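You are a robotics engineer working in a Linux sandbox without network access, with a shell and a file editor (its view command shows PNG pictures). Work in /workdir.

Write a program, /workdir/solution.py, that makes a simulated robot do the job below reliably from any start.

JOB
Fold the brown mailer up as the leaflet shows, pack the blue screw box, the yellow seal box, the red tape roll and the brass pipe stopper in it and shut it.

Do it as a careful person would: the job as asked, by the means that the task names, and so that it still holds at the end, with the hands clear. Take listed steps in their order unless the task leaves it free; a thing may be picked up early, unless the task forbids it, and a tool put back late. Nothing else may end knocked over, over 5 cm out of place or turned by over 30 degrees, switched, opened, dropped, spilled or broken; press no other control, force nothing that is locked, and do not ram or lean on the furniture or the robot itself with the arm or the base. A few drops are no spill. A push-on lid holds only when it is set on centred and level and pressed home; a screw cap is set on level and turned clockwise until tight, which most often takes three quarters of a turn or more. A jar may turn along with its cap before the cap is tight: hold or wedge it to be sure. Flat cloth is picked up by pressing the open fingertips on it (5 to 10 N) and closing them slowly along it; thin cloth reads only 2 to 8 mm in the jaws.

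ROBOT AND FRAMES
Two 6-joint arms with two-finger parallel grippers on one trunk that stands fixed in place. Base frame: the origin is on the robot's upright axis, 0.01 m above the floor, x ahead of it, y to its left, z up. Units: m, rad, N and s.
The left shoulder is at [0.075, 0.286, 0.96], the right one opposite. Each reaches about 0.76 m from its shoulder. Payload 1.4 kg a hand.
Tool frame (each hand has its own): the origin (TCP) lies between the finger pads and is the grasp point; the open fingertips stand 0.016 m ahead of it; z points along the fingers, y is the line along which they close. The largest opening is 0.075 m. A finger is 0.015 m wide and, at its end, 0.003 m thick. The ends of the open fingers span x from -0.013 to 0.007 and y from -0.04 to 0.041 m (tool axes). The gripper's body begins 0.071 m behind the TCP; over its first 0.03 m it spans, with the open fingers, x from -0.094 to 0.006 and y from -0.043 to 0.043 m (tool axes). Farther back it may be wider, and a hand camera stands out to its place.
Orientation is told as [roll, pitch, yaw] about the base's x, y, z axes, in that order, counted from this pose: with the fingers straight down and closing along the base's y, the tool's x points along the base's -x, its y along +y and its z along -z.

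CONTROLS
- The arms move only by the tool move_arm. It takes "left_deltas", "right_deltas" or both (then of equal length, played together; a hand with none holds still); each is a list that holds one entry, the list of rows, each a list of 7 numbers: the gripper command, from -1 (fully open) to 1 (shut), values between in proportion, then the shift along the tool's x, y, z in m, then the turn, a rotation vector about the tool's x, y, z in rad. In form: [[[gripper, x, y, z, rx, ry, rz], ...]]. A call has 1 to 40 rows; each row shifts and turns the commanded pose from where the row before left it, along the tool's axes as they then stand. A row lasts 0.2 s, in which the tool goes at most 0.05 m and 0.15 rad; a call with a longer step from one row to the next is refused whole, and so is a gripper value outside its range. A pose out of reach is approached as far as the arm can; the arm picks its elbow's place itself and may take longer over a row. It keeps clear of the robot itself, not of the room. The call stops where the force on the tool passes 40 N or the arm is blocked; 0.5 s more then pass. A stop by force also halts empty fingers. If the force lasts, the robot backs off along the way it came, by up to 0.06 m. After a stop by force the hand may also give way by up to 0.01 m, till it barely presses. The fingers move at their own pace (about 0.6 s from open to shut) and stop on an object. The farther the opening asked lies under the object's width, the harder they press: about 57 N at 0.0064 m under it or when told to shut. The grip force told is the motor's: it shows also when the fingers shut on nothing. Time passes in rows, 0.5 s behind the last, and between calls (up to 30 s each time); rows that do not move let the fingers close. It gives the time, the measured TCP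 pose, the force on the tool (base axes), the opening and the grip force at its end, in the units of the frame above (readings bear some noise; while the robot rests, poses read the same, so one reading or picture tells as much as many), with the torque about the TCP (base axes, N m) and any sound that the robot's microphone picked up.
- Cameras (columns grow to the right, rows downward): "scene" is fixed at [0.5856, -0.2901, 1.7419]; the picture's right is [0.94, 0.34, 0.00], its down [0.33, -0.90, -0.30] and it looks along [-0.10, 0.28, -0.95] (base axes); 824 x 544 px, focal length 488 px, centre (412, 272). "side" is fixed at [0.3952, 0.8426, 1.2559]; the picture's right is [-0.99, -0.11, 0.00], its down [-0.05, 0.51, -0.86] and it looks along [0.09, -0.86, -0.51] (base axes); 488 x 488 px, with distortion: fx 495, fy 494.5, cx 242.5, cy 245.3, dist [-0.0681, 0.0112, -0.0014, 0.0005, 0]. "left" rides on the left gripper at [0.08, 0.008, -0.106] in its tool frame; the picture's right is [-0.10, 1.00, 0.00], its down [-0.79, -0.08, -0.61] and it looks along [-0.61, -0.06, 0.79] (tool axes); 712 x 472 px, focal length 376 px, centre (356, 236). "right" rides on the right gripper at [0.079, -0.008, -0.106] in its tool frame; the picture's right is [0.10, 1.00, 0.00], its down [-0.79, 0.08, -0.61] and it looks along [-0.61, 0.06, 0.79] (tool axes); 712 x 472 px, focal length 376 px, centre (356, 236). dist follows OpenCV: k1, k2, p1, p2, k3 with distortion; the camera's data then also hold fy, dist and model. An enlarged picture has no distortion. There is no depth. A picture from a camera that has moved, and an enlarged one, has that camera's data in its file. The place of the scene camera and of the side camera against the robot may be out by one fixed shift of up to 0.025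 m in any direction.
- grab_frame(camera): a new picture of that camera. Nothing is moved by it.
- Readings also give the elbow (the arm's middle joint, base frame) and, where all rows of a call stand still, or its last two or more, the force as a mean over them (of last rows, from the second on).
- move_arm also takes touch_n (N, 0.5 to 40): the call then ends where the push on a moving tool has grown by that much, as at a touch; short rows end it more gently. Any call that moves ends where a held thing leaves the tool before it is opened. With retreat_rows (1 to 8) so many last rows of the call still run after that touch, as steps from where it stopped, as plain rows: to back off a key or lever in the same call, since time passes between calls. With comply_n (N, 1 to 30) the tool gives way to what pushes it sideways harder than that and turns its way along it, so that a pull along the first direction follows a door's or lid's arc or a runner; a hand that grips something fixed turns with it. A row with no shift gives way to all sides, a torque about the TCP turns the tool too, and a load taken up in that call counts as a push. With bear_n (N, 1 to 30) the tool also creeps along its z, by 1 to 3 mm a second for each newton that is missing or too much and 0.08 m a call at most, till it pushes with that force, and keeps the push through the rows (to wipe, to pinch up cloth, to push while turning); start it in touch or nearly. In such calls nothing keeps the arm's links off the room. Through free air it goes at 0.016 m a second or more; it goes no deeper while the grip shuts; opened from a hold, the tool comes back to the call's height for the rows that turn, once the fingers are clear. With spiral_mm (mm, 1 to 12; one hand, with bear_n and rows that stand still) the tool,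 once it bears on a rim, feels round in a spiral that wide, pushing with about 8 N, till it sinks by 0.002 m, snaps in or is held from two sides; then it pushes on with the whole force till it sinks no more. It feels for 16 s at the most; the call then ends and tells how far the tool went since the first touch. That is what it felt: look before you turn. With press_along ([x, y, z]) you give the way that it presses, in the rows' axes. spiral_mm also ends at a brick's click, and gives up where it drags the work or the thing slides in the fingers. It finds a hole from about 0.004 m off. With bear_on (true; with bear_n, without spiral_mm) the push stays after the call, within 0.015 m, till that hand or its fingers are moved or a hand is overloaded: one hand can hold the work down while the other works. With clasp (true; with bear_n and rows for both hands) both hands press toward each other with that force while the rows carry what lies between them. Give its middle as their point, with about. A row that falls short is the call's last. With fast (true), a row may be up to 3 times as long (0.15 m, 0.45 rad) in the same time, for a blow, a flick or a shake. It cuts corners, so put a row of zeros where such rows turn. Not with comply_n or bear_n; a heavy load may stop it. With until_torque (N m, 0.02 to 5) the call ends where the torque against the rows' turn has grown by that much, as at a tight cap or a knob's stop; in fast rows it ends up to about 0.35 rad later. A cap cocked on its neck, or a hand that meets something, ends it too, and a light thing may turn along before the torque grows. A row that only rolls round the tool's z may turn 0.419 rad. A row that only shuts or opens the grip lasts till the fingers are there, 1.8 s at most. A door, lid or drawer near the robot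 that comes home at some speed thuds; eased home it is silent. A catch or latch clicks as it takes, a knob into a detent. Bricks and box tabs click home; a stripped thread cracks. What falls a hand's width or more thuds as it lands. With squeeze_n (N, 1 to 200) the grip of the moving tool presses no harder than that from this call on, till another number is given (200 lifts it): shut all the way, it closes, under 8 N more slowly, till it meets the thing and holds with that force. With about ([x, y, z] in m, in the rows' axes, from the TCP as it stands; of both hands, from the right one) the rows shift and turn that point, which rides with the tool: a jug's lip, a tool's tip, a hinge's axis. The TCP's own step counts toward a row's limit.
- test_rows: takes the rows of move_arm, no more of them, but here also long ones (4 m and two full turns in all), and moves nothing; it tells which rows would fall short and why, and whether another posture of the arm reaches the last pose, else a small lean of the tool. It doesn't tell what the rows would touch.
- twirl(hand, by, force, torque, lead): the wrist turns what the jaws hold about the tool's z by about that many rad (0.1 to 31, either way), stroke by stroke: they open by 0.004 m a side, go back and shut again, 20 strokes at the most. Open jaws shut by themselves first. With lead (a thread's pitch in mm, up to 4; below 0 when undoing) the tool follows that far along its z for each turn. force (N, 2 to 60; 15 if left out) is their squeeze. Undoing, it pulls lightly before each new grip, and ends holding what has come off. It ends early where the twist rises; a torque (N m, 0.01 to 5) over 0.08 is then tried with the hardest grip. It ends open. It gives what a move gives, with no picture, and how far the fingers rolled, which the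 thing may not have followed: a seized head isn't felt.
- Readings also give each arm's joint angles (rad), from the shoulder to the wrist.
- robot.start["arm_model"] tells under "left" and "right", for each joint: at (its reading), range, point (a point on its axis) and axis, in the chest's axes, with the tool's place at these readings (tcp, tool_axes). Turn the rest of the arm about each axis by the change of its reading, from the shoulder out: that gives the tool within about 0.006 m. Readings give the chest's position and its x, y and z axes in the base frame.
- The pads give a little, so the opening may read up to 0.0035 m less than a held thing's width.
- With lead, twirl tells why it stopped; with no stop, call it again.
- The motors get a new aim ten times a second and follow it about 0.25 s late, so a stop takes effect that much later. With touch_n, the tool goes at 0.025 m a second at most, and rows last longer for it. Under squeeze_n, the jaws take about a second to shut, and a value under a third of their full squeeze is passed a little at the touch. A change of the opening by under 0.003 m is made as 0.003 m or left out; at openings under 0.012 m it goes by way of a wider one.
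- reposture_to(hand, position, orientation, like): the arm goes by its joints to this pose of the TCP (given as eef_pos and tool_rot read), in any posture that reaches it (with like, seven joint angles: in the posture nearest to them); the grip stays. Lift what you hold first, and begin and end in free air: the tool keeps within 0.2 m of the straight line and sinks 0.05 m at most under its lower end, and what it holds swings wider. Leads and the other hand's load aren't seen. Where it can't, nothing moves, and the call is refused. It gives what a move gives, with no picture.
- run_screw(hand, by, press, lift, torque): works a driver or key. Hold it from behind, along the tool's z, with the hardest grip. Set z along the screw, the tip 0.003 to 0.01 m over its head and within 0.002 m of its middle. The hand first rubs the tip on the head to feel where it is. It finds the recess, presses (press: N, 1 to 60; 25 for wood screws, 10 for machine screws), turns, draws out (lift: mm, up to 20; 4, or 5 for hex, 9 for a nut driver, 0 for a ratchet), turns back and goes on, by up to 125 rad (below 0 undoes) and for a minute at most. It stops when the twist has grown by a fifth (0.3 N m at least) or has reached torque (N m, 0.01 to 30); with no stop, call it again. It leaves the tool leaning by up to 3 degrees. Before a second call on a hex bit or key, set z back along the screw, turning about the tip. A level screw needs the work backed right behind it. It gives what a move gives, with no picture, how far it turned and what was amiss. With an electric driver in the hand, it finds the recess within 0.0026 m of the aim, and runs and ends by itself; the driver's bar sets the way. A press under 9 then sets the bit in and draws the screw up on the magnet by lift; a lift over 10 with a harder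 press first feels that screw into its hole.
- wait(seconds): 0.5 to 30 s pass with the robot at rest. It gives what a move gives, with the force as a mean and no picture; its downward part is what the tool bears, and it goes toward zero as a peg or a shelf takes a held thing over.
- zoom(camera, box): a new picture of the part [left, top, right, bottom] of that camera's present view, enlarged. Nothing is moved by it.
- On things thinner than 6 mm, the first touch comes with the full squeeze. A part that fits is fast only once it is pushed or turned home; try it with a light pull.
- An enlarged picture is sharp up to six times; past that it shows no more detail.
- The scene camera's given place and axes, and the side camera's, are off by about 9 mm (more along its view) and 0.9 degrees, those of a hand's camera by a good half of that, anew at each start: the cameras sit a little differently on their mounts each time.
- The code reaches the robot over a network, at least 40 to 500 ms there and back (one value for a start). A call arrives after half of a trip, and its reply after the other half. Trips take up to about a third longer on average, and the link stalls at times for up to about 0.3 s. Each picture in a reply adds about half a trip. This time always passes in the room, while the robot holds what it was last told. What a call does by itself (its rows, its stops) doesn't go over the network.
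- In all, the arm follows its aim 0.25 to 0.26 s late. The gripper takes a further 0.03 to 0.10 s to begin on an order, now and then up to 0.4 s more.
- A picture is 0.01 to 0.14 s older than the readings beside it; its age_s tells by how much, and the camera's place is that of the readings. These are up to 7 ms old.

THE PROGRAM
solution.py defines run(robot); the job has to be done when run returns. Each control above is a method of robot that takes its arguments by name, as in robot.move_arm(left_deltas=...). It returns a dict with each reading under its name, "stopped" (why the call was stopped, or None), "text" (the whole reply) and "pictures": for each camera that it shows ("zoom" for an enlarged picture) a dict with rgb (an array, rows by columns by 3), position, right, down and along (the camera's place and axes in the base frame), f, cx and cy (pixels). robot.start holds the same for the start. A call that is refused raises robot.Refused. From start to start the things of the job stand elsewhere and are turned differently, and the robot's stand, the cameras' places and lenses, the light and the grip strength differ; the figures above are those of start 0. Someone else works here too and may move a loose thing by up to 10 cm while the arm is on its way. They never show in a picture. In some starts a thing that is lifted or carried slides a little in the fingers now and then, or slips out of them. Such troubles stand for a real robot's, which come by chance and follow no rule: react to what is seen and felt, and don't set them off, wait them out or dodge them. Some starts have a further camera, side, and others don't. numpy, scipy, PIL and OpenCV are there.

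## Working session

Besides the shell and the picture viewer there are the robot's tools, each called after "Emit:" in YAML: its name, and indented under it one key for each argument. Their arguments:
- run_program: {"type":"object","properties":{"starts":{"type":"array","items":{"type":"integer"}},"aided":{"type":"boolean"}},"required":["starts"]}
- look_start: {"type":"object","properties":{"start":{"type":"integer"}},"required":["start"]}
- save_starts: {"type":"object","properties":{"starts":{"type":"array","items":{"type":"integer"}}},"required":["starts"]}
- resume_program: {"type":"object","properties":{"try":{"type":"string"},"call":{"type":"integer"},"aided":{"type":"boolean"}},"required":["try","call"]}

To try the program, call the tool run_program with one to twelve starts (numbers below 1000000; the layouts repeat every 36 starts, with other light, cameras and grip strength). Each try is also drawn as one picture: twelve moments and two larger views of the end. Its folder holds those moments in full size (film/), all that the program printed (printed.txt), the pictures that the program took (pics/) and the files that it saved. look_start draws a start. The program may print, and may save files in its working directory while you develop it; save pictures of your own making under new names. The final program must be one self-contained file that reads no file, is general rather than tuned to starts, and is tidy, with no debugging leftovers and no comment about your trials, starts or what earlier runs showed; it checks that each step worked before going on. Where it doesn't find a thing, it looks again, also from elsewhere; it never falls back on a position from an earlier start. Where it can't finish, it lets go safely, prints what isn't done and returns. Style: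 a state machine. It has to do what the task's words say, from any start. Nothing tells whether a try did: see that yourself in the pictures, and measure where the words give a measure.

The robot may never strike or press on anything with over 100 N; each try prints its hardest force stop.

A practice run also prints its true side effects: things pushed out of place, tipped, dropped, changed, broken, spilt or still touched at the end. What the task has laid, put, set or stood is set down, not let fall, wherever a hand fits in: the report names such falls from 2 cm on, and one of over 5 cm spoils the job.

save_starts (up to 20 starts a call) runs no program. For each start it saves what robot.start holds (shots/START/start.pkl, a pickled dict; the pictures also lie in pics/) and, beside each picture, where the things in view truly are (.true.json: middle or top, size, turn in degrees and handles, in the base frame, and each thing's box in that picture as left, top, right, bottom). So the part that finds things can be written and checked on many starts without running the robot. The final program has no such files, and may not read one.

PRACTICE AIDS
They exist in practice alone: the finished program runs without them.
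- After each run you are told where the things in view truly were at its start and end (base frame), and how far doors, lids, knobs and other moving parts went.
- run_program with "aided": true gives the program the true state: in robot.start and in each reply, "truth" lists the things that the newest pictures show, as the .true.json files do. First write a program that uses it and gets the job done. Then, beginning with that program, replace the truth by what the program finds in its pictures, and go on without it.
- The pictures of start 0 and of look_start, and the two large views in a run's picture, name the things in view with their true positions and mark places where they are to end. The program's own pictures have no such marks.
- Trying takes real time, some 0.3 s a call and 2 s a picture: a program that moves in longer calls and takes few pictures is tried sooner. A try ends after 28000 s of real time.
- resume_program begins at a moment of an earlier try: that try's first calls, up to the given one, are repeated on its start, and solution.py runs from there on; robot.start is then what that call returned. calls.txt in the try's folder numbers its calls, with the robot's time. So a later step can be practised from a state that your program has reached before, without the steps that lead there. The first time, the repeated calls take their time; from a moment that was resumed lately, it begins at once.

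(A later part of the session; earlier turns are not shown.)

```bash
cd /workdir && cat src/50_cell.py; cat fr rs sl; cat devx.py; cat build.py
```

```text
# ---------------------------------------------------------------- moving and looking

PARKED = np.array([-65, -38, 130, 78, 90, 80]) * DEG       # folded up over the trunk
LEAFLET = 290       # height of the leaflet, which leans back on its stand


def other(side):
    return SIDES[side == 'left']


class Cell:
    """The robot at the table, and what it knows about the mailer."""

    def __init__(self, robot):
        self.robot = robot
        self.arms = {side: Arm(side, robot.start) for side in SIDES}
        self.place = level(380, 0, 750, 0)      # the middle of the arms' reach: where the search begins
        self.height = self.place[2, 3]
        self.angles = {}
        self.things, self.packed = {}, {}       # the loose things by name: on the table, and in the mailer's frame
        self.handled = None                     # the one that a hand is meant to touch
        self.leaflet = self.table = None        # fences round the leaflet and round what is known to be table
        self.lean = np.zeros(3)                 # of the leaflet
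        self.scene_error = np.eye(4)
        self.tints = dict.fromkeys(robot.start['pictures'], 0)
        self.shots = []
        self.heard = ''

    def call(self, name, **arguments):
        reply = getattr(self.robot, name)(**arguments)
        for side, arm in self.arms.items():
            if side + '_eef_pos' in reply:
                arm.note(reply)
        return reply

    def send(self, orders, pace, spin, squeeze):
        """Plays lists of (pose, opening), one for each hand, with at most pace and spin to a row."""
        marks = {side: [(self.arms[side].order, None)] for side in orders}
        for k in range(max(map(len, orders.values()))):
            goals = {side: path[min(k, len(path) - 1)] for side, path in orders.items()}
            ways = [to_vector(inv(marks[side][-1][0]) @ goals[side][0]) for side in orders]
            count = int(max(max(norm(way[:3]) / pace, norm(way[3:]) / spin) for way in ways) - 1e-6) + 1
            for side, (pose, opening) in goals.items():
                marks[side] += [(between(marks[side][-1][0], pose, (i + 1) / count), opening) for i in range(count)]
        rows = {side + '_deltas': [[[float(np.clip(1 - 2 * opening / OPEN, -1, 1)),
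                                     *(to_vector(inv(last) @ pose) * np.repeat([.001, DEG], 3)).tolist()]
                                    for (last, _), (pose, opening) in zip(path, path[1:41])]]
                for side, path in marks.items()}
        reply = self.call('move_arm', **rows, squeeze_n=squeeze)
        self.heard += str(reply.get('heard', ''))
        trouble = reply['stopped'] or 'out of reach' in reply['text'] and 'a pose was out of reach'
        eased = (not any(arm.load for arm in self.arms.values())        # card that gives way feels like a loss
                 and re.search(r'row (\d+).*left the tool', trouble or ''))
        done = int(eased[1]) if eased else 40
        rest = {side: path[done + 1:] or path[-1:] for side, path in marks.items()}
        for side, arm in self.arms.items():
            if side in marks:
                arm.order, arm.opening = marks[side][:done + 1][-1]
                arm.squeeze = squeeze
            if reply['stopped'] or trouble and side in marks:
                rest.setdefault(side, [(arm.order, arm.opening)])
                arm.order = arm.read
        if trouble and not eased:
            raise Setback(trouble)
        if eased or max(map(len, marks.values())) > done + 1:
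            self.send(rest, pace, spin, squeeze)

    def move(self, paths, pace=12, spin=6, squeeze=200):
        """Takes each hand named in paths through its steps."""
        orders = {}
        for side, steps in paths.items():
            arm = self.arms[side]
            true, q = arm.aim(steps)
            if arm.leeway(q).min() < -.12 or self.room(side, (true, q), steps[0].width, None) < -10:
                raise Setback(f'the {side} arm cannot make this move')
            poses = arm.tool(np.clip(q, arm.low + .005, arm.high - .005))
            orders[side] = [(pose, step.width) for pose, step in zip(poses, steps)]
        self.send(orders, pace, spin, squeeze)

    def sweep(self, side, steps=None):
        """Centres and radii of balls that cover an arm along these steps, or as it stands: truly, and as it reads."""
        arm = self.arms[side]
        q = np.array(arm.aim(steps)) if steps else arm.joints(np.array([[arm.pose()] * 2, [arm.read, arm.order]]))
        centres, radii = arm.balls(q, max(step.width for step in steps) if steps else arm.width)
        return centres.reshape(2, -1, 3), np.tile(radii, q.shape[1])

    def room(self, side, q, width, beside):
        """The least distance of the arm, at its true and its read angles, from the trunk, itself and the balls beside it."""
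        centres, radii = self.arms[side].balls(np.array(q), width)
        nearest = np.min([box_distance(centres, *box) for box in TRUNK], 0)
        if beside:
            apart = [(cdist(own.reshape(-1, 3), others) - beside[1]).min(1) for own, others in zip(centres, beside[0])]
            nearest = np.minimum(nearest, np.reshape(apart, nearest.shape) - 4)
        upper_arm = norm(centres[0, ..., -5:, :] - centres[0][..., [CAMERA], :]).min() - radii[-1] - radii[CAMERA]
        return min((nearest - radii).min(), upper_arm)

    def clutter(self, points):
        """How far the points are from the loose things and from the leaflet."""
        far = [thing.distance(points) for name, thing in self.things.items() if name != self.handled]
        if self.leaflet is not None:
            high = points[..., 2:] - self.height
            far.append(np.maximum(outside(self.leaflet, points - high * self.lean) - 12, high[..., 0] - LEAFLET))
        return np.min(far, 0, initial=1000)

    def clearance(self, side, q, step, first=0):
        """The least distance of the arm's balls from other things and, from the first on, from table and mailer."""
        centres, radii = self.arms[side].balls(q, step.width)
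        frames = (self.place if step.place is None else step.place) @ panel_frames({**self.angles, **step.angles})
        nearest = np.minimum(card_distance(frames, centres), centres[..., 2] - self.place[2, 3])
        return min((nearest - radii)[..., first:].min(), (self.clutter(centres) - radii).min())

    def ease(self, side, steps, beside=None, first=BLADES):
        """How comfortably a hand can make these steps, its first balls touching the work; below 0 it cannot."""
        arm, width = self.arms[side], max(step.width for step in steps)
        leeway = arm.leeway(arm.joints(np.array([step.pose for step in steps])) - arm.offset).min()
        if leeway < -.05:
            return leeway - 1
        true, ordered = arm.aim(steps)
        ease = min(leeway, arm.leeway(ordered).min(), self.room(side, (true, ordered), width, beside) / 150)
        return ease if ease < 0 else min(ease, *(self.clearance(side, *part, first) / 20 for part in zip(true, steps)))

    def find_way(self, side, step, margin):
        """The shortest way, as joint angles, on which a hand gets to a step with this margin all round, or None."""
        arm, beside = self.arms[side], self.sweep(other(side))
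        ends = np.array([arm.joints(arm.order), arm.aim([step])[1][0]])
        hand = Step(step.pose, max(arm.width, step.width))

        def free(q):
            true = q + arm.offset
            return np.array([self.room(side, (true, q), hand.width, beside), self.clearance(side, true, hand),
                             arm.leeway(q).min() * 500, 500 - abs(arm.tool(q)[..., 1, 3]).max()])

        def raised(q, height, lean):
            pose = arm.tool(q)
            inward = unit((arm.shoulder - pose[:3, 3]) * [1, 1, 0]) * lean
            return np.clip(arm.joints(shift(*(inward + Z) * height) @ pose), arm.low + .05, arm.high - .05)

        def leg(a, b):
            return np.linspace(marks[a], marks[b], int(abs(marks[b] - marks[a]).max() / .07) + 2)[1:]
        need, chance = np.minimum(margin, np.minimum(*map(free, ends)) - [2, 2, 2, 30]), np.random.default_rng(margin)
        marks = [raised(*how) for how in product([*ends, ends.mean(0)], (50, 110, 180), (.2, 1))]
        marks += [q + chance.normal(0, spread, 6) for q, spread in product(marks, (.15, .3, .45, .6))]
        marks = np.array([*ends, *(q for q in marks if all(free(q) >= need))])
        apart = cdist(marks, marks, w=(4, 4, 3, 1, 1, .3))
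        queue, reached = [(apart[0, k] + apart[k, 1], apart[0, k], [0, k]) for k in range(1, len(marks))], {0}
        heapify(queue)
        while queue:
            _, far, route = heappop(queue)
            if route[-1] not in reached and all(free(leg(*route[-2:])) >= need):
                if route[-1] == 1:
                    return np.concatenate(list(map(leg, route, route[1:])))
                reached.add(route[-1])
                for k, more in enumerate(apart[route[-1]]):
                    heappush(queue, (far + more + apart[k, 1], far + more, route + [k]))
        return None

    def travel(self, side, step, squeeze=200):
        """Takes a hand through free air to a step."""
        arm = self.arms[side]
        for margin in (15, 5):
            if (path := self.find_way(side, step, margin)) is not None:
                self.send({side: [(pose, step.width) for pose in arm.tool(path)]}, 48, 8.4, squeeze)
                if norm(to_vector(inv(arm.order) @ arm.read) / np.repeat([8, 3], 3)) > 1 + arm.load:
                    arm.order = arm.read
                return
        raise Setback(f'the {side} arm finds no free way')

    def park(self, *sides):
        for arm in map(self.arms.get, sides):
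            if abs(arm.joints(arm.read) - PARKED).max() > .15:
                self.travel(arm.side, Step(arm.tool(PARKED + arm.offset), OPEN))

    def dwell(self, seconds=7):
        """Holds still while a bent crease takes its set."""
        if trouble := self.call('wait', seconds=seconds)['stopped']:
            for arm in self.arms.values():
                arm.order = arm.read
            raise Setback(trouble)

    def view(self, camera, box=None):
        """A new picture, with the parts that the robot hides marked."""
        reply = (self.call('grab_frame', camera=camera) if box is None else
                 self.call('zoom', camera=camera, box=[int(edge) for edge in box]))
        picture = reply['pictures'][camera if box is None else 'zoom']
        if camera in SIDES:
            arm = self.arms[camera]
            view = View(picture, arm.pose(False) @ arm.mount, self.tints[camera])
            view.hide_hand(arm.pose(False), arm.width)
        else:
            error = self.scene_error if camera == 'scene' else np.eye(4)
            view = View(picture, error @ camera_pose(picture), self.tints[camera])
        self.tints[camera] = view.tints
        view.hide_box(TRUNK[0])
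        for side, arm in self.arms.items():
            if side != camera:
                view.hide_balls(*arm.balls(arm.joints(arm.pose(False)), arm.width))
        return view

    def overhead(self, point, radius):
        """An enlarged picture from the scene camera of what lies within radius of a point."""
        picture = self.robot.start['pictures']['scene']
        size = np.array(picture['rgb'].shape[1::-1])
        x, y, depth = apply(inv(self.scene_error @ camera_pose(picture)), point)
        half = size / size[1] * min(radius * picture['f'] / depth, size[1] / 2 - 1)
        middle = np.clip([picture['cx'], picture['cy']] + picture['f'] * np.array([x, y]) / depth, half, size - half)
        return self.view('scene', [*middle - half, *middle + half])

    def match(self, view, free=None, doubt=(10, 10, 1, .15, .15, 4)):
        """The best fit of the mailer to a view; free names panels and the angles that they may have."""
        flat, fits = level(*self.place[:2, 3], self.height, heading(self.place)), []
        for reach, turns in ((0, [0]), (45, range(-12, 13, 2)), (150, range(-40, 41, 2))):
            place, angles = find_mailer(view, flat, self.angles, reach, turns) if reach else flat, dict(self.angles)
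            if free:
                place = fit_mailer(view, place, angles, doubt, (), (14, 8, 4)).place
                for name, choices in free.items():
                    angles[name] = find_angle(view, place, angles, name, choices)
            fits.append(fit_mailer(view, place, angles, doubt, list(free or ()), (14, 8, 4, 3, 3)[bool(free):]))
            if fits[-1].share > .75:
                break
        return max(fits, key=lambda fit: fit.share * fit.matched.sum() ** .5)

    def hover(self, side, point, lowest):
        """Takes a hand to where its camera looks down on a point; tells whether there is such a place."""
        shoulder = self.arms[side].shoulder
        away = (point - shoulder) * [1, 1, 0]
        for height, farthest in product((lowest, lowest + 50), (470, 420, 370)):
            x, y, _ = shoulder + unit(away) * np.clip(norm(away) - .8 * height + 35, 250, farthest)
            step = Step(level(x, y, self.height + height, heading(axes(X, away, Z))) @ turn(1, np.pi), OPEN)
            if self.ease(side, [step], first=0) > .05:
                self.travel(side, step)
                return True
        return False

    def views(self, point, radius):
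        """Pictures of what lies about a point: by the scene camera, then by each hand from above."""
        self.park(*SIDES)
        yield self.overhead(point, radius)
        for side in SIDES:
            if self.hover(side, point, 200):
                view = self.view(side)
                self.park(side)
                yield view

    def recognise(self, view, free=None):
        """Brings the mailer's place, and the free angles, up to date; tells whether the view shows the mailer."""
        fit = self.match(view, free)
        if fit.share < .5 or fit.matched.sum() < 40:
            return False
        self.place = fit.place
        self.angles.update({name: fit.angles[name] for name in free or () if fit.matched[family(name)].sum() > 5})
        return True

    def locate(self, free=None):
        """Finds the mailer again, with both hands out of the way."""
        if not any(self.recognise(view, free) for view in self.views(apply(self.place, (0, 50, 30)), 260)):
            raise Setback('the mailer is not to be seen')

    def inside(self, point):
        return box_distance(apply(inv(self.place), point)[:2], (-88, -56), (88, 56)) < 0

    def floor(self, name):
        """What tells how high the surface is on which this thing lies at a point: nan where a packed one lies."""
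        def height(point):
            if any(packed.moved(self.place).beside(point) < 0 for packed in self.packed.values()):
                return np.nan
            on_tray = name != TRAY and TRAY in self.things and self.things[TRAY].beside(point) < 0
            return self.height - CARD / 2 + (4 if on_tray else CARD * self.inside(point))
        return height

    def search(self, name):
        """Finds a loose thing: where it was, where any camera shows its colour, or from elsewhere."""
        def views():
            if name in self.things:
                yield self.overhead(last, radius)
            for camera in sorted(set(self.robot.start['pictures']) - set(SIDES)):
                for _, foot in find_patches(self.view(camera), kind, floor):
                    yield from islice(self.views(foot, radius), 1 if camera == 'scene' else 3)
            yield from self.views(last, 2 * radius)
        kind, floor, radius = KINDS[name], self.floor(name), 100 + KINDS[name].size[1] / 3
        last = self.things[name].frame[:3, 3] if name in self.things else self.place[:3, 3]
        self.park(*SIDES)
        for view in views():
            if found := find_thing(view, kind, floor):
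                self.things[name] = found
                return True
        return False

    def gauge(self, side, step):
        """Takes one picture of the flat blank for the calibration of the arms."""
        arm = self.arms[side]
        self.travel(side, step)
        view = self.view(side)
        flat = level(*self.place[:3, 3], heading(self.place))
        fits = [fit_mailer(view, find_mailer(view, shift(z=rise) @ flat, {}, 75, range(-12, 13, 2)), {},
                           (20, 20, 20, 4, 4, 4), (), (30, 20, 14, 8, 4, 3, 3))
                for rise in ((0,) if any(shot[0] == side for shot in self.shots) else (-25, 0, 25))]
        fit = max(fits, key=lambda fit: fit.share)
        if fit.share > .7 and fit.matched.sum() > 80:
            self.shots.append((side, arm.joints(arm.read), inv(fit.place) @ view.pose,
                               find_camera_place(view, arm.drawn_mount)))
            self.calibrate()

    def calibrate(self):
        """Fits the joints' offsets, the cameras' mounts and the blank's place to the pictures taken."""
        for side, arm in self.arms.items():
            places = [shot[3] for shot in self.shots if shot[0] == side and shot[3] is not None]
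            if places:
                arm.drawn_mount[:3, 3] = np.median(places, 0)
        rough, tips = level(*self.place[:3, 3], heading(self.place)), shift(6, 0, 15.5)

        def misses(v):
            self.place, out = rough @ level(*v[30:]), [v[:30] / np.tile(np.repeat([3, .3, .4], [6, 6, 3]), 2)]
            for arm, part in zip(self.arms.values(), v[:30].reshape(2, 15)):
                arm.offset, arm.flex = part[:6] * DEG, FLEX * (1 + part[6:12])
                arm.mount = tips @ from_vector([0, 0, 0, *part[12:]]) @ inv(tips) @ arm.drawn_mount
                shots = [shot for shot in self.shots if shot[0] == arm.side]
                if shots:
                    q = np.array([shot[1] for shot in shots])
                    seen = self.place @ np.array([shot[2] for shot in shots]) @ inv(arm.mount)
                    out += [to_vector(d) / np.repeat([1, .3], 3) for d in inv(arm.tool(q + arm.sag(q))) @ seen]
            return np.concatenate(out)
        misses(least_squares(misses, np.zeros(34), loss='soft_l1', f_scale=2, max_nfev=12).x)
#!/bin/sh
cat > /workdir/solution.py <<F
import sys; sys.path.insert(0,'/workdir')
from devx import *
def run(robot):
    c=make(robot); ${2:-pass}
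    go(c,'find_blank',${1:-3})
F
cd /workdir; python3 build.py
#!/bin/sh
# rs RUN CALL STATE [maxfails] [last] [extra code]
cat > /workdir/solution.py <<F
import sys; sys.path.insert(0,'/workdir')
from devx import *
def run(robot):
    c=make(robot,'$1',$2); ${6:-pass}
    go(c,'$3',${4:-1},'$5')
F
cd /workdir; python3 build.py
#!/bin/sh
# sl RUNDIRGLOB STATE [lines] [cols]
sed -n "/== .* $2/,\$p" runs/$1/log.txt | grep -v "travel err\|^ lag" | sed 's/ blue:.*//; s/ (the readings.*//' | cut -c1-${4:-130} | head -${3:-20}
import sys,os,copy,pickle,json
sys.path.insert(0,'/workdir')
import full
from full import *
import lib
from t_vis import draw
def short(n): return {'tuck':'tf','left wing':'llw','right wing':'rlw'}.get(n) or ''.join(w[0] for w in n.split())
fm=lambda v,n=1:' '.join(f'{x:.{n}f}' for x in np.ravel(v))
class DevMixin:
    def setup(s,call=0,st=None):
        s.log=open('log.txt','w'); s.n=call; s.st=st or {}; s.npic=0; s.truth={}; s.dry=False; s.verbose=0
    def p(s,*a): print(*a,file=s.log,flush=True)
    def save(s):
        s.st[s.n]=pickle.dumps({k:v for k,v in s.__dict__.items() if k not in('robot','log','st','n','npic','lastview','truth','heard','dry')}); pickle.dump(s.st,open('st.pkl','wb'))
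    def call(s,name,**a):
        if name!='move_arm': s.save()
        r=super().call(name,**a); s.n+=1; s.t=r.get('t')
        if name in('zoom','grab_frame'): s.truth={t['name'].replace('brown mailer ',''):t for t in r.get('truth',[])}
        for k,v in r.items():
            if name not in('zoom','grab_frame') and not k.startswith(('left','right','chest','truth','pictures','text','stopped','arm_model','stops')) and k!='t': s.p(f'  c{s.n}',k,v)
        if r.get('stopped'): s.p(f'  c{s.n} STOP',r['stopped'][:110])
        for l in r['text'].split('\n'):
            if any(w in l.lower() for w in ('out of reach',)): s.p(f'  c{s.n} !!',l[:170])
        s.save(); return r
    def view(s,camera,box=None):
        s.lastview=v=super().view(camera,box); return v
    def shot(s,v,place=None,angles=None):
        cv2.imwrite(f'v{s.npic}.png',draw(v,s.place if place is None else place,s.angles if angles is None else angles)[...,::-1]); cv2.imwrite(f'r{s.npic}.png',v.rgb[...,::-1])
        pickle.dump(dict(pose=v.pose,focal=v.focal,centre=v.centre,seen=np.packbits(v.seen>.5),place=s.place,angles=s.angles,truth=s.truth),open(f'r{s.npic}.pkl','wb')); s.npic+=1
    def true_angles(s): return ' '.join(f"{''.join(w[0] for w in k.split())}{t['now']:.0f}" for k,t in sorted(s.truth.items()) if abs(t.get('now',0))>1.5 and (abs(t.get('now',0)-90)>1.6 or 'lid' in k or 'tuck' in k))
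    def match(s,view,free=None,**k):
        f=super().match(view,free,**k); s.shot(view,f.place,f.angles)
        s.p(f'V{s.npic-1} c{s.n} {f.share:.2f}/{f.matched.sum():.0f} d',fm(to_vector(inv(s.place)@f.place)[[0,1,2,5]],0),*[f'{short(n)}={f.angles.get(n,0):.0f}/{f.matched[NAMES.index(n)]}' for n in free or()],'|',s.true_angles()); return f
    def see(s,note='',P=(0,0,30),r=150,cam='scene'):
        if cam=='side':
            c=s.robot.start['pictures']['side']; uv,z=lib.project(c,apply(s.place,P)); k=r*c['f']/z; uv=np.clip(uv,k,c['rgb'].shape[1::-1]-k*np.ones(2)); v=s.view('side',[*uv-k,*uv+k]); v.seen[:]=1
        else: v=s.overhead(apply(s.place,P),r) if cam=='scene' else s.view(cam)
        if cam=='scene' and 'front wall' not in s.truth:
            t=s.truth; s.overhead(apply(s.place,(0,0,30)),45); s.truth={**t,**s.truth}
        s.shot(v); s.p(f'S{s.npic-1} c{s.n}',note,s.true_angles(),s.true_place())
    def true_place(s):
        t=s.truth.get('brown mailer')
        return '@'+fm(apply(inv(s.place),np.array(t['centre'])*1000),0)+f" y{t['yaw']-heading(s.place):.0f} t{t['tilt']}"+s.true_goods() if t else ''
    def true_goods(s):
        t=s.truth['brown mailer']; F=inv(level(*np.array(t['centre'])*1000,t['yaw']))
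        return ''.join(f" {n.split()[0]}:{fm(p,0)}/{(s.truth[n]['yaw']-t['yaw']+45)%90-45:.0f}/{s.truth[n]['tilt']:.0f}" for n in GOODS if n in s.truth and abs(p:=apply(F,np.array(s.truth[n]['centre'])*1000)).max()<95)
    def watch(s,side,P,eye):
        a=s.arms[side]; P,eye=apply(s.place,P),apply(s.place,eye)
        st=max((Step(axes(eye,X,P-eye)@turn(2,r*DEG)@turn(0,-12*DEG)@inv(a.mount),OPEN) for r in range(0,360,15)),key=lambda t:s.ease(side,[t]))
        s.p('watch',fm(s.ease(side,[st]),2)); s.travel(side,st)
    def choose(s,*a,**k):
        j=super().choose(*a,**k); s.p('choose',j.side,j.flip,j.pitch,fm(j.local[:3,3],0),f'ease {j.ease:.2f}',*[f'| {k.flip} {k.pitch} {fm(k.local[:2,3],0)}' for k in j.partners]); return j
    def choose_pair(s,*a,**k):
        j0=super().choose_pair(*a,**k); s.p('pair',*[f'{j.side} {j.flip} {j.pitch} {fm(j.local[:2,3],0)} e{j.ease:.2f} |' for j in (j0,j0.holder)]); return j0
    def send(s,orders,pace,*a):
        s.save(); super().send(orders,pace,*a)
        for h in orders:
            e=to_vector(inv(s.arms[h].order)@s.arms[h].read)
            if pace>40 and (norm(e[:3])>4 or norm(e[3:])>1.2): s.p(f'  c{s.n} travel err',fm(e))
    def move(s,paths,**k):
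        try: super().move(paths,**k)
        except Setback as e:
            if 'cannot' in str(e):
                for h,st in paths.items(): q=s.arms[h].aim(st)[1]; s.p('  lee',fm(s.arms[h].leeway(q),2),'room',fm(s.room(h,s.arms[h].aim(st),st[0].width,None)),'q',fm(q[-1]/DEG,0))
            raise
    def tell(s,j,note=''):
        a=j.arm; s.p(f' c{s.n} {note} in',fm(j.tip(-1)),'out',fm(j.tip(1)[::2]),f'a{j.tilt():.1f} w{a.width:.1f} F',fm(a.force@j.frame[:3,:3],0))
class DevCell(DevMixin,Job): pass
def rundir(run):
    import glob
    if run=='-': return sorted(glob.glob('/workdir/runs/*'))[-1]
    n,_,k=str(run).partition('/'); return glob.glob(f'/workdir/runs/{int(n):03d}_start{k or "*"}')[0]
class Shim:
    def __init__(s,robot,start): s._r=robot; s.start=start
    def __getattr__(s,k): return getattr(s._r,k)
def make(robot,run=None,call=0):
    if run is None:
        c=DevCell(robot); c.setup(); pickle.dump({k:v for k,v in robot.start.items()},open('start.pkl','wb')); return c
    import glob,shutil
    d=rundir(run); shutil.copy(d+'/start.pkl','start.pkl')
    c=DevCell(Shim(robot,pickle.load(open('start.pkl','rb')))); st={k:v for k,v in pickle.load(open(d+'/st.pkl','rb')).items() if k<=call}
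    c.__dict__.update(pickle.loads(st[call])); c.setup(call,st)
    if hasattr(type(robot),'dry'): robot.attach(c); c.dry=True
    return c

_move=Jaws.move
def _told(j,steps,**k):
    import inspect
    f=inspect.stack()[1]
    try: _move(j,steps,**k)
    finally:
        if getattr(j.cell,'verbose',1) and (not j.cell.dry or 'v' in sys.argv): j.cell.tell(j,f.function)
Jaws.move=_told

def why(c,side,steps,beside=None):
    a=c.arms[side]; q,o=a.aim(steps); b=np.r_[q-a.offset,o]; wd=max(s.width for s in steps); out=[]
    for qq,s in zip(q,steps):
        ce,r=a.balls(qq,s.width); fr=c.place@panel_frames({**c.angles,**s.angles})
        d=box_distance((ce-fr[:,None,:3,3])@fr[:,:3,:3],*BOUNDS)-r; d=np.r_[d,[ce[:,2]-c.place[2,3]-r]]; d[:,:BLADES]=99
        i,k=np.unravel_index(d.argmin(),d.shape); out.append((d.min(),f'{d.min():.0f}:{short((NAMES+["T"])[i])}/{k}'))
    L=np.c_[b-a.low,a.high-b,b[:,2]-.5]; i,k=np.unravel_index(L.argmin(),L.shape)
    return f'lee {L.min():.2f}(J{k%6+1}{"-+s"[k//6]}@{i%len(steps)}{"o"*(i//len(steps))}) trunk {c.room(side,(q,o),wd,None):.0f} oth {c.room(side,(q,o),wd,beside):.0f} clut {(c.clutter(a.balls(q,wd)[0])-r).min():.0f} card {min(out)[1]}@{np.argmin([o[0] for o in out])} q {fm(q[[0,-1],1:]/DEG,0)}'

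def _do(c,f,*a): c.p('==',c.n,f.__name__,*[x for x in a if isinstance(x,str)]); return f(*a)
DevMixin.do=_do
np.set_printoptions(precision=1,suppress=True)
DevMixin.why=why
full.fm=fm
_opt=Hands.options
def _options(s,frames,steps,*a,**k):
    o=_opt(s,frames,steps,*a,**k)
    if 'o' in sys.argv:
        for j in o[:8]: s.p('   opt',j.side,j.flip,j.pitch,fm(j.local[:3,3],0),why(s,j.side,steps(j),k.get('beside')))
    return o
DevCell.options=_options

class Halt(Exception): pass
def _failed(c):
    import traceback
    c.p('   at',*[x.name for x in traceback.extract_tb(sys.exc_info()[2])][1:]); c.fails=getattr(c,'fails',0)+1
    c.see('failed',(0,0,30),200)
    if c.fails>=getattr(c,'maxfails',99): raise Halt
DevMixin.failed=_failed
def go(c,state,maxfails=1,last=None):
    c.fails=0; c.maxfails=maxfails
    if last: setattr(DevCell,last,lambda c:None)
    try: c.work(getattr(c,state))
    except Halt: pass
import glob,sys
s='\n\n'.join(open(f).read().strip('\n')+'\n' for f in sorted(glob.glob('/workdir/src/*.py')))
open('/workdir/full.py','w').write(s)
if 'final' in sys.argv: open('/workdir/solution.py','w').write(s)
```

```bash
cd /workdir && cat ed.py; cat src/10_geometry.py | head -30; grep -n "self\.p(\|self\.see(\|failed()\|\.score\|fm(" src/*.py | cut -c1-140
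```

```text
import re
def sub(f,a,b,n=1):
    f=find(f); s=open(f).read(); assert s.count(a)>=1,(f,a); assert n==0 or s.count(a)==1,('many',f,a); open(f,'w').write(s.replace(a,b))
def find(f):
    import glob; return glob.glob(f'/workdir/src/{f}*')[0] if f[0].isdigit() else '/workdir/'+f
def span_of(s,name):
    m=re.search(r'^( *)(@\w+\n *)?(def|class) '+name+r'\b.*\n',s,re.M); assert m,name
    e=re.search(r'^ {0,%d}\S'%len(m[1]),s[m.end():],re.M); end=m.end()+e.start() if e else len(s)
    return m.start(),len(s[:end].rstrip('\n'))+1
def put(f,name,text):
    f=find(f); s=open(f).read(); a,b=span_of(s,name); open(f,'w').write(s[:a]+text.strip('\n')+'\n'+s[b:] if text else s[:a]+s[b:].lstrip('\n'))
def get(f,name):
    s=open(find(f)).read(); a,b=span_of(s,name); return s[a:b]
if __name__=='__main__':
    import sys,glob
    for n in sys.argv[1:]:
        for f in sorted(glob.glob('/workdir/src/*.py')):
            try: t=get(f[9:],n)
            except AssertionError: continue
            print('#',f[13:15]); print(t)
"""Folds a flat mailer blank into a box, packs four things into it and shuts it.

Lengths are in mm, forces in N; angles are in degrees except for joint angles.
"""
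import re
from contextlib import suppress
from dataclasses import dataclass, field, replace
from functools import cache
from heapq import heapify, heappop, heappush
from itertools import combinations, islice, product

import cv2
import numpy as np
from scipy import ndimage
from scipy.optimize import least_squares
from scipy.spatial import ConvexHull
from scipy.spatial.distance import cdist
from scipy.spatial.transform import Rotation

# ---------------------------------------------------------------- geometry

DEG = np.pi / 180
X, Y, Z = np.eye(3)


def sin(angle):
    return np.sin(angle * DEG)


def cos(angle):
src/40_vision.py:291:        view.score = score
src/60_hands.py:239:        self.p('survey', [taken(side) for side in SIDES], fm(moved), fm(to_vector(place)[[0,1,2,5]],0), *[fm(np.std([to_
src/60_hands.py:289:        self.p('bring', fm(to_vector(start)[[0,1,5]],0), '->', goal is not None and fm(to_vector(goal)[[0,1,5]],0), fm(b
src/60_hands.py:307:            self.p(' lag', *[fm([*l,self.arms[s].force[2]],0)+' |' for s,l in lags.items()])
src/60_hands.py:337:        self.p('slide', share, fm(ease,2), *[(jaws.local[:2, 3], jaws.pitch) for jaws in hands])
src/60_hands.py:371:                self.p('tow', share, jaws.side, jaws.pitch, fm(jaws.ease,2))
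src/70_folding.py:96:        self.see('bent')
src/70_folding.py:122:        self.see('swung')
src/70_folding.py:219:        self.see('raised', (0, 0, 0), 160)
src/70_folding.py:232:        self.see('roll', (SIGN[side] * 60, 0, 30), 130)
src/70_folding.py:238:            self.see('pump', (SIGN[side] * 60, 0, 30), 130)
src/70_folding.py:244:            self.see(f'press {jaws.palm()} {jaws.force()}', (SIGN[side] * 60, 0, 30), 130)
src/70_folding.py:287:        self.see('tuck', (0, 20, 120), 130)
src/70_folding.py:313:        self.see('sweep', (sign * 50, 20, 90), 130)
src/70_folding.py:349:        self.p('tuck', jaws.flip, jaws.pitch, fm(jaws.ease,2))
src/70_folding.py:354:        self.see('V', (0, 20, 120), 130)
src/70_folding.py:362:        self.see(f'lower {lag}', (0, 0, 90), 130)
src/70_folding.py:364:        self.see('lower', (0, 0, 90), 130)
src/70_folding.py:375:        self.see(f'home {jaws.tip()} {jaws.force()}')
src/80_packing.py:93:        self.p('tray', fm(self.things[TRAY].frame[:2,3],0), '->', fm(goal[:2,3],0), jaws.side, jaws.pitch, fm(jaws.ease
src/80_packing.py:160:        self.p('grip', name, side, jaws.pitch, fm(size[:2],0), fm(arm.width), fm(jaws.tip()), fm(jaws.force()[2],0), '
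src/80_packing.py:172:        self.see(f'set {to_vector(errand.packed.frame)[[0,1,5]]} {errand.askew:.0f}', cam=side)
src/90_job.py:175:                self.p('==', self.n, state.__name__)
src/90_job.py:179:                self.p('!!', self.n, setback); self.failed()
```

```bash
cd /workdir && ./sl 095_start52 lift_edges 45; echo; ./sl 095_start66 lift_edges 20
```

```text
== 117 lift_edges
V8 c118 0.94/552 d -0 -0 0 0 | 
choose left 1 20 -165 0 0 ease 0.22
V9 c120 0.92/128 d -2 1 -1 -0 | 
V10 c128 0.90/127 d -0 1 0 -0 liw=23/56 | liw23
V11 c130 0.94/555 d 2 -2 1 0 | liw23
choose right -1 10 165 0 0 ease 0.50
V12 c132 0.89/178 d 3 1 -3 -0 | 
V13 c140 0.83/169 d -5 0 2 -0 riw=17/36 | liw23 riw18
V14 c142 0.94/552 d -3 -1 1 -0 | liw23
choose left 1 -20 -90 80 0 ease 0.23
V15 c144 0.92/219 d -1 2 -2 -0 | liw23
V16 c153 0.97/244 d 2 0 0 -0 lbe=22/45 | lbe21 liw23
V17 c155 0.96/576 d 1 -2 1 0 | lbe21 liw23
choose left -1 10 90 80 0 ease 0.40
V18 c157 0.90/177 d 2 1 -0 0 | riw18
V19 c165 0.98/198 d -2 -2 0 0 rbe=21/45 | rbe21 riw18
V20 c167 0.99/605 d -3 0 0 0 | lbe21 liw23
choose left -1 0 30 -56 0 ease 0.29
V21 c169 0.96/159 d -1 -1 1 -0 | rbe21 riw18
  c174 STOP stopped in row 13 (left hand): the force on the tool passed its limit at 40 N
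!! 174 stopped in row 13 (left hand): the force on the tool passed its limit at 40 N
   at lift_edges stand lift _told move move move send send
S22 c175 failed fw17 rbe21 riw18 @7 13 -4 y0 t0
== 178 lift_edges
V23 c179 0.99/601 d 0 2 -1 0 fw=16/52 | fw17 lbe21 liw23
== 179 stand_flaps
V24 c180 0.99/603 d -0 -0 0 -0 | fw17 lbe21 liw23
choose left 1 -14 -90 80 0 ease 0.24
S25 c187 bent fw17 lbe165 liw23 rbe21 @13 13 -4 y-1 t0
V26 c189 0.91/251 d 10 3 -1 -1 lbe=99/31 | fw17 lbe98 liw23 rbe21
V27 c191 0.99/599 d 0 -2 1 -0 | fw17 lbe98 liw23
choose right -1 35 90 80 0 ease 0.50
S28 c198 bent fw17 lbe98 rbe169 riw18 @-6 13 -4 y-1 t0
V29 c200 0.87/197 d -21 2 -0 -1 rbe=100/45 | fw17 lbe98 rbe101 riw18
V30 c202 0.99/611 d 0 -1 0 0 | fw17 lbe98 liw23
bring 349 115 -58 -> 375 158 -68 0.14
slide 1 0.26 (array([-60., 175.]), -15) (array([130.,   0.]), -15)
V31 c216 0.99/612 d -4 2 -0 -0 | fw17 lbe98 liw23
choose left -1 42 55 -56 0 ease 0.14
  c219 STOP stopped in row 1 (left hand): the force on the tool passed its limit at 40 N
!! 219 stopped in row 1 (left hand): the force on the tool passed its limit at 40 N
   at stand_flaps stand bend pinch _told move move move send send
S32 c220 failed fw15 rbe101 riw19 @3 13 -3 y0 t0
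== 223 stand_flaps

== 101 lift_edges
V7 c102 0.97/507 d -0 0 0 -0 | 
bring 305 124 -56 -> 315 126 -62 0.16
slide 1 0.31 (array([-60., 175.]), -15) (array([195.,   0.]), -15)
V8 c116 0.96/545 d 3 2 0 -1 | 
choose left 1 30 -165 0 0 ease 0.16
V9 c118 0.88/140 d -2 1 -1 -0 | 
V10 c126 0.84/149 d 2 0 -0 -0 liw=17/56 | liw17
V11 c128 0.98/552 d 2 -1 1 0 | liw17
choose left 1 0 165 0 0 ease 0.25
V12 c131 0.99/148 d 2 2 1 -0 | 
V13 c139 0.97/149 d -6 1 0 -1 riw=21/55 | riw21
V14 c142 0.98/553 d -2 -1 -1 0 | liw17
choose left 1 -10 -90 80 0 ease 0.25
V15 c144 0.92/218 d -1 1 -1 -0 | liw17
V16 c152 0.98/246 d -0 -0 1 -0 lbe=21/45 | lbe22 liw17
V17 c154 0.97/569 d 2 -1 1 0 | lbe22 liw17
choose left -1 0 90 80 0 ease 0.40
V18 c156 0.91/182 d 1 0 -0 0 | riw21
V19 c164 0.97/214 d -0 -0 0 -0 rbe=25/45 | rbe25 riw21
```

```bash
cd /workdir && python3 tr.py 95/52 l 168 175;python3 tr.py 95/52 l 216 232; ./sl 095_start52 stand_flaps 40 | tail -22; echo; ./sl 095_start66 lift_edges 50 | tail -30; cat tr.py
```

```text
168 l F -2 -0 -1 w 75.0 tip 29.8 -89.1 61.0 z -0.00 -0.00 -1.00 q 49 36 93 48 90 -3 dq -0 -0 0 -0 0 -0
170 l F 0 -0 0 w 75.0 tip 31.5 -87.9 8.0 z -0.00 0.04 -1.00 q 51 41 97 38 93 -2 dq 0 0 1 -1 0 0
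171 l F -0 3 9 w 74.7 tip 31.8 -88.3 0.1 z 0.00 0.04 -1.00 q 51 42 98 37 92 -2 dq 0 0 1 -2 -1 0
172 l F 0 2 27 w 74.5 tip 33.2 -87.7 0.2 z 0.01 0.04 -1.00 q 51 43 98 36 92 -2 dq 0 1 1 -4 -5 1
173 l F -0 -1 26 w 69.8 tip 31.3 -86.6 -0.6 z 0.00 0.04 -1.00 q 50 43 98 36 92 -2 dq -0 1 1 -4 -5 0
174 l F 1 3 2 w 55.4 tip 30.0 -79.2 24.1 z 0.00 -0.71 -0.71 q 31 59 74 67 50 -29 dq 0 0 0 0 0 0
217 l F -1 -1 1 w 48.0 tip 54.3 -115.8 42.2 z 0.66 0.26 -0.70 q 49 7 159 -34 92 -23 dq 0 -0 0 -0 -0 -0
218 l F -11 -5 19 w 37.9 tip 53.8 -104.9 10.3 z 0.67 0.25 -0.70 q 47 19 159 -47 90 -25 dq 0 0 -0 -0 -0 -0
219 l F 1 -1 -2 w 33.8 tip 55.4 -105.3 9.7 z 0.67 0.25 -0.70 q 46 19 159 -47 90 -25 dq 0 0 0 0 0 0
221 l F 0 0 1 w 43.8 tip 56.6 -101.5 13.7 z 0.67 0.27 -0.69 q 47 19 159 -47 91 -25 dq -0 1 -0 0 -1 0
222 l F 0 0 -1 w 43.8 tip 55.7 -102.2 92.8 z 0.67 0.27 -0.70 q 47 -6 154 -16 91 -25 dq -0 0 0 -0 0 -0
223 l F 1 1 -0 w 74.8 tip -300.1 -119.1 217.8 z -0.10 0.11 -0.99 q -65 -38 129 78 90 80 dq 0 0 0 -0 -0 0
225 l F -1 -0 1 w 50.8 tip 28.6 -114.4 48.4 z 0.66 0.25 -0.70 q 44 4 159 -32 89 -26 dq 0 0 0 -1 0 -0
226 l F -8 -3 12 w 40.6 tip 27.4 -100.7 10.4 z 0.66 0.25 -0.70 q 41 19 160 -46 87 -28 dq 0 0 -0 -0 0 -0
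227 l F 0 -1 1 w 2.9 tip 30.4 -75.3 44.8 z 0.67 0.25 -0.69 q 35 9 156 -33 83 -33 dq -0 0 -0 3 -0 0
228 l F 1 -0 4 w 2.5 tip 30.7 -73.6 45.6 z 0.67 0.26 -0.69 q 35 9 156 -33 83 -33 dq -0 0 -0 3 -0 1
229 l F 1 1 12 w 3.2 tip 31.0 -15.0 30.9 z 0.67 -0.63 -0.38 q 5 66 72 73 27 -55 dq 0 1 -1 -3 3 -1
230 l F -0 1 6 w 2.5 tip 30.0 -13.4 26.2 z 0.67 -0.63 -0.39 q 5 66 72 71 28 -54 dq 0 1 -1 -1 3 -2
232 l F 1 0 -0 w 75.0 tip 28.6 -56.7 91.9 z 0.67 -0.01 -0.75 q 22 6 136 4 62 -33 dq 0 -0 0 -0 0 0
== 223 stand_flaps
V33 c224 0.98/606 d 12 16 -0 1 fw=20/52 | fw21 lbe98 liw23
choose left -1 42 30 -56 0 ease 0.11
S34 c231 bent fw147 lbe98 lfe-24 rbe100 rfe-24 riw20 @5 14 -3 y0 t0
V35 c233 0.76/157 d -0 -2 0 -0 fw=86/23 | fw86 lbe98 lfe-10 rbe100 rfe-10 riw20
== 233 crease_back_wall
V36 c235 0.95/731 d 1 2 -0 -0 | fw86 lbe98 lfe-10 liw22
bring 396 156 -68 -> 385 110 -50 0.21
tow 1 left 0 0.51
V37 c241 0.97/739 d -2 2 -0 -1 | fw86 lbe98 lfe-10 liw22
choose left -1 -31 -90 80 0 ease 0.25
V38 c249 0.94/732 d -3 2 -0 -0 bw=45/25 | bw44 fw86 lfe-10 liw22
== 249 turn_front_ears
bring 385 117 -51 -> 425 100 -84 1.00
tow 1 left 0 0.53
V39 c255 0.89/696 d -1 1 -0 0 | fw86 lfe-10 liw22
V40 c256 0.90/704 d -0 0 0 0 | fw86 lfe-10 liw22
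choose left 1 -90 -90 -58 23 ease 0.17 | -1 40 125 5
S41 c265 swung fw88 lfe159 rbe100 rfe-10 riw20 @0 13 -3 y1 t0
V42 c267 0.79/336 d 1 0 -0 0 lfe=95/18 | fw87 lfe95 rbe100 rfe-10 riw20
V43 c271 0.91/704 d -0 -1 0 -0 | fw87 lfe95 liw22
choose right -1 100 90 -58 23 ease 0.18 | -1 -20 -125 5

V20 c166 0.97/594 d -1 0 0 0 | lbe22 liw17
choose left -1 0 55 -56 0 ease 0.20
V21 c168 0.96/162 d 1 -1 1 0 | rbe25 riw21
  c173 STOP stopped in row 13 (left hand): the force on the tool passed its limit at 42 N
!! 173 stopped in row 13 (left hand): the force on the tool passed its limit at 42 N
   at lift_edges stand lift _told move move move send send
S22 c174 failed fw20 rbe25 riw21 @-1 -0 -2 y-1 t0
== 177 lift_edges
V23 c178 0.95/578 d -2 1 -2 -0 fw=16/52 | fw19 lbe22 liw17
choose left -1 0 55 -56 0 ease 0.20
V24 c180 0.96/156 d 1 -0 2 0 | fw19 rbe25 riw21
V25 c188 0.97/174 d 0 -2 0 -0 fw=30/27 | fw32 rbe25 riw21
== 188 stand_flaps
V26 c190 0.97/588 d -1 2 -2 0 | fw32 lbe22 liw17
choose left 1 0 -90 80 0 ease 0.19
S27 c197 bent fw32 lbe164 liw17 rbe25 @12 2 -1 y-1 t0
V28 c199 0.99/267 d 13 3 -1 -1 lbe=99/48 | fw32 lbe98 liw17
V29 c201 0.98/595 d 1 -1 1 0 | fw32 lbe98 liw17
bring 325 117 -65 -> 315 142 -32 0.14
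slide 1 0.26 (array([-60., 175.]), 0) (array([130.,   0.]), -15)
V30 c213 0.97/551 d 2 1 0 -15 | fw32 lbe98 liw18
slide 1 0.26 (array([-60., 175.]), 0) (array([130.,   0.]), -15)
V31 c227 0.97/524 d -4 4 -0 -1 | fw32 lbe98 liw18
choose left -1 0 55 -56 0 ease 0.13
S32 c234 bent fw147 lbe98 lfe-26 rbe25 rfe-26 riw21 @4 8 -1 y-0 t0
V33 c236 0.85/165 d 3 4 1 -0 fw=86/20 | fw87 lbe98 lfe-11 rbe25 rfe-12 riw21
V34 c238 0.98/690 d -1 1 -1 -0 | fw87 lbe98 lfe-11 liw18
bring 318 150 -33 -> False 0.06
choose left 1 28 90 80 0 ease 0.04
S35 c246 bent fw87 lbe98 rbe170 rfe-12 riw21 @-5 -2 -1 y-0 t0
"""tr.py RUN SIDE first last : tips, forces"""
import sys; sys.path.insert(0,'/workdir')
from devx import *
d=rundir(sys.argv[1]); st=pickle.load(open(d+'/st.pkl','rb')); calls={int(l.split()[0]):l.split() for l in open(d+'/calls.txt') if l[0].isdigit()}
for k in range(int(sys.argv[3]),int(sys.argv[4])+1):
    if calls.get(k,[''])[-1] in('zoom','grab_frame'): continue
    s=pickle.loads(st[k])
    for h in SIDES:
        if h[0] in sys.argv[2]:
            a=s['arms'][h]; P=inv(s['place'])@a.pose()
            print(k,h[0],'F',fm(a.force@s['place'][:3,:3],0),'w',fm(a.width),'tip',fm(apply(P,a.tip),1),'z',fm(P[:3,2],2),'q',fm(a.joints(a.read)/DEG,0),'dq',fm((a.joints(a.order)-a.joints(a.read))/DEG,0))
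```

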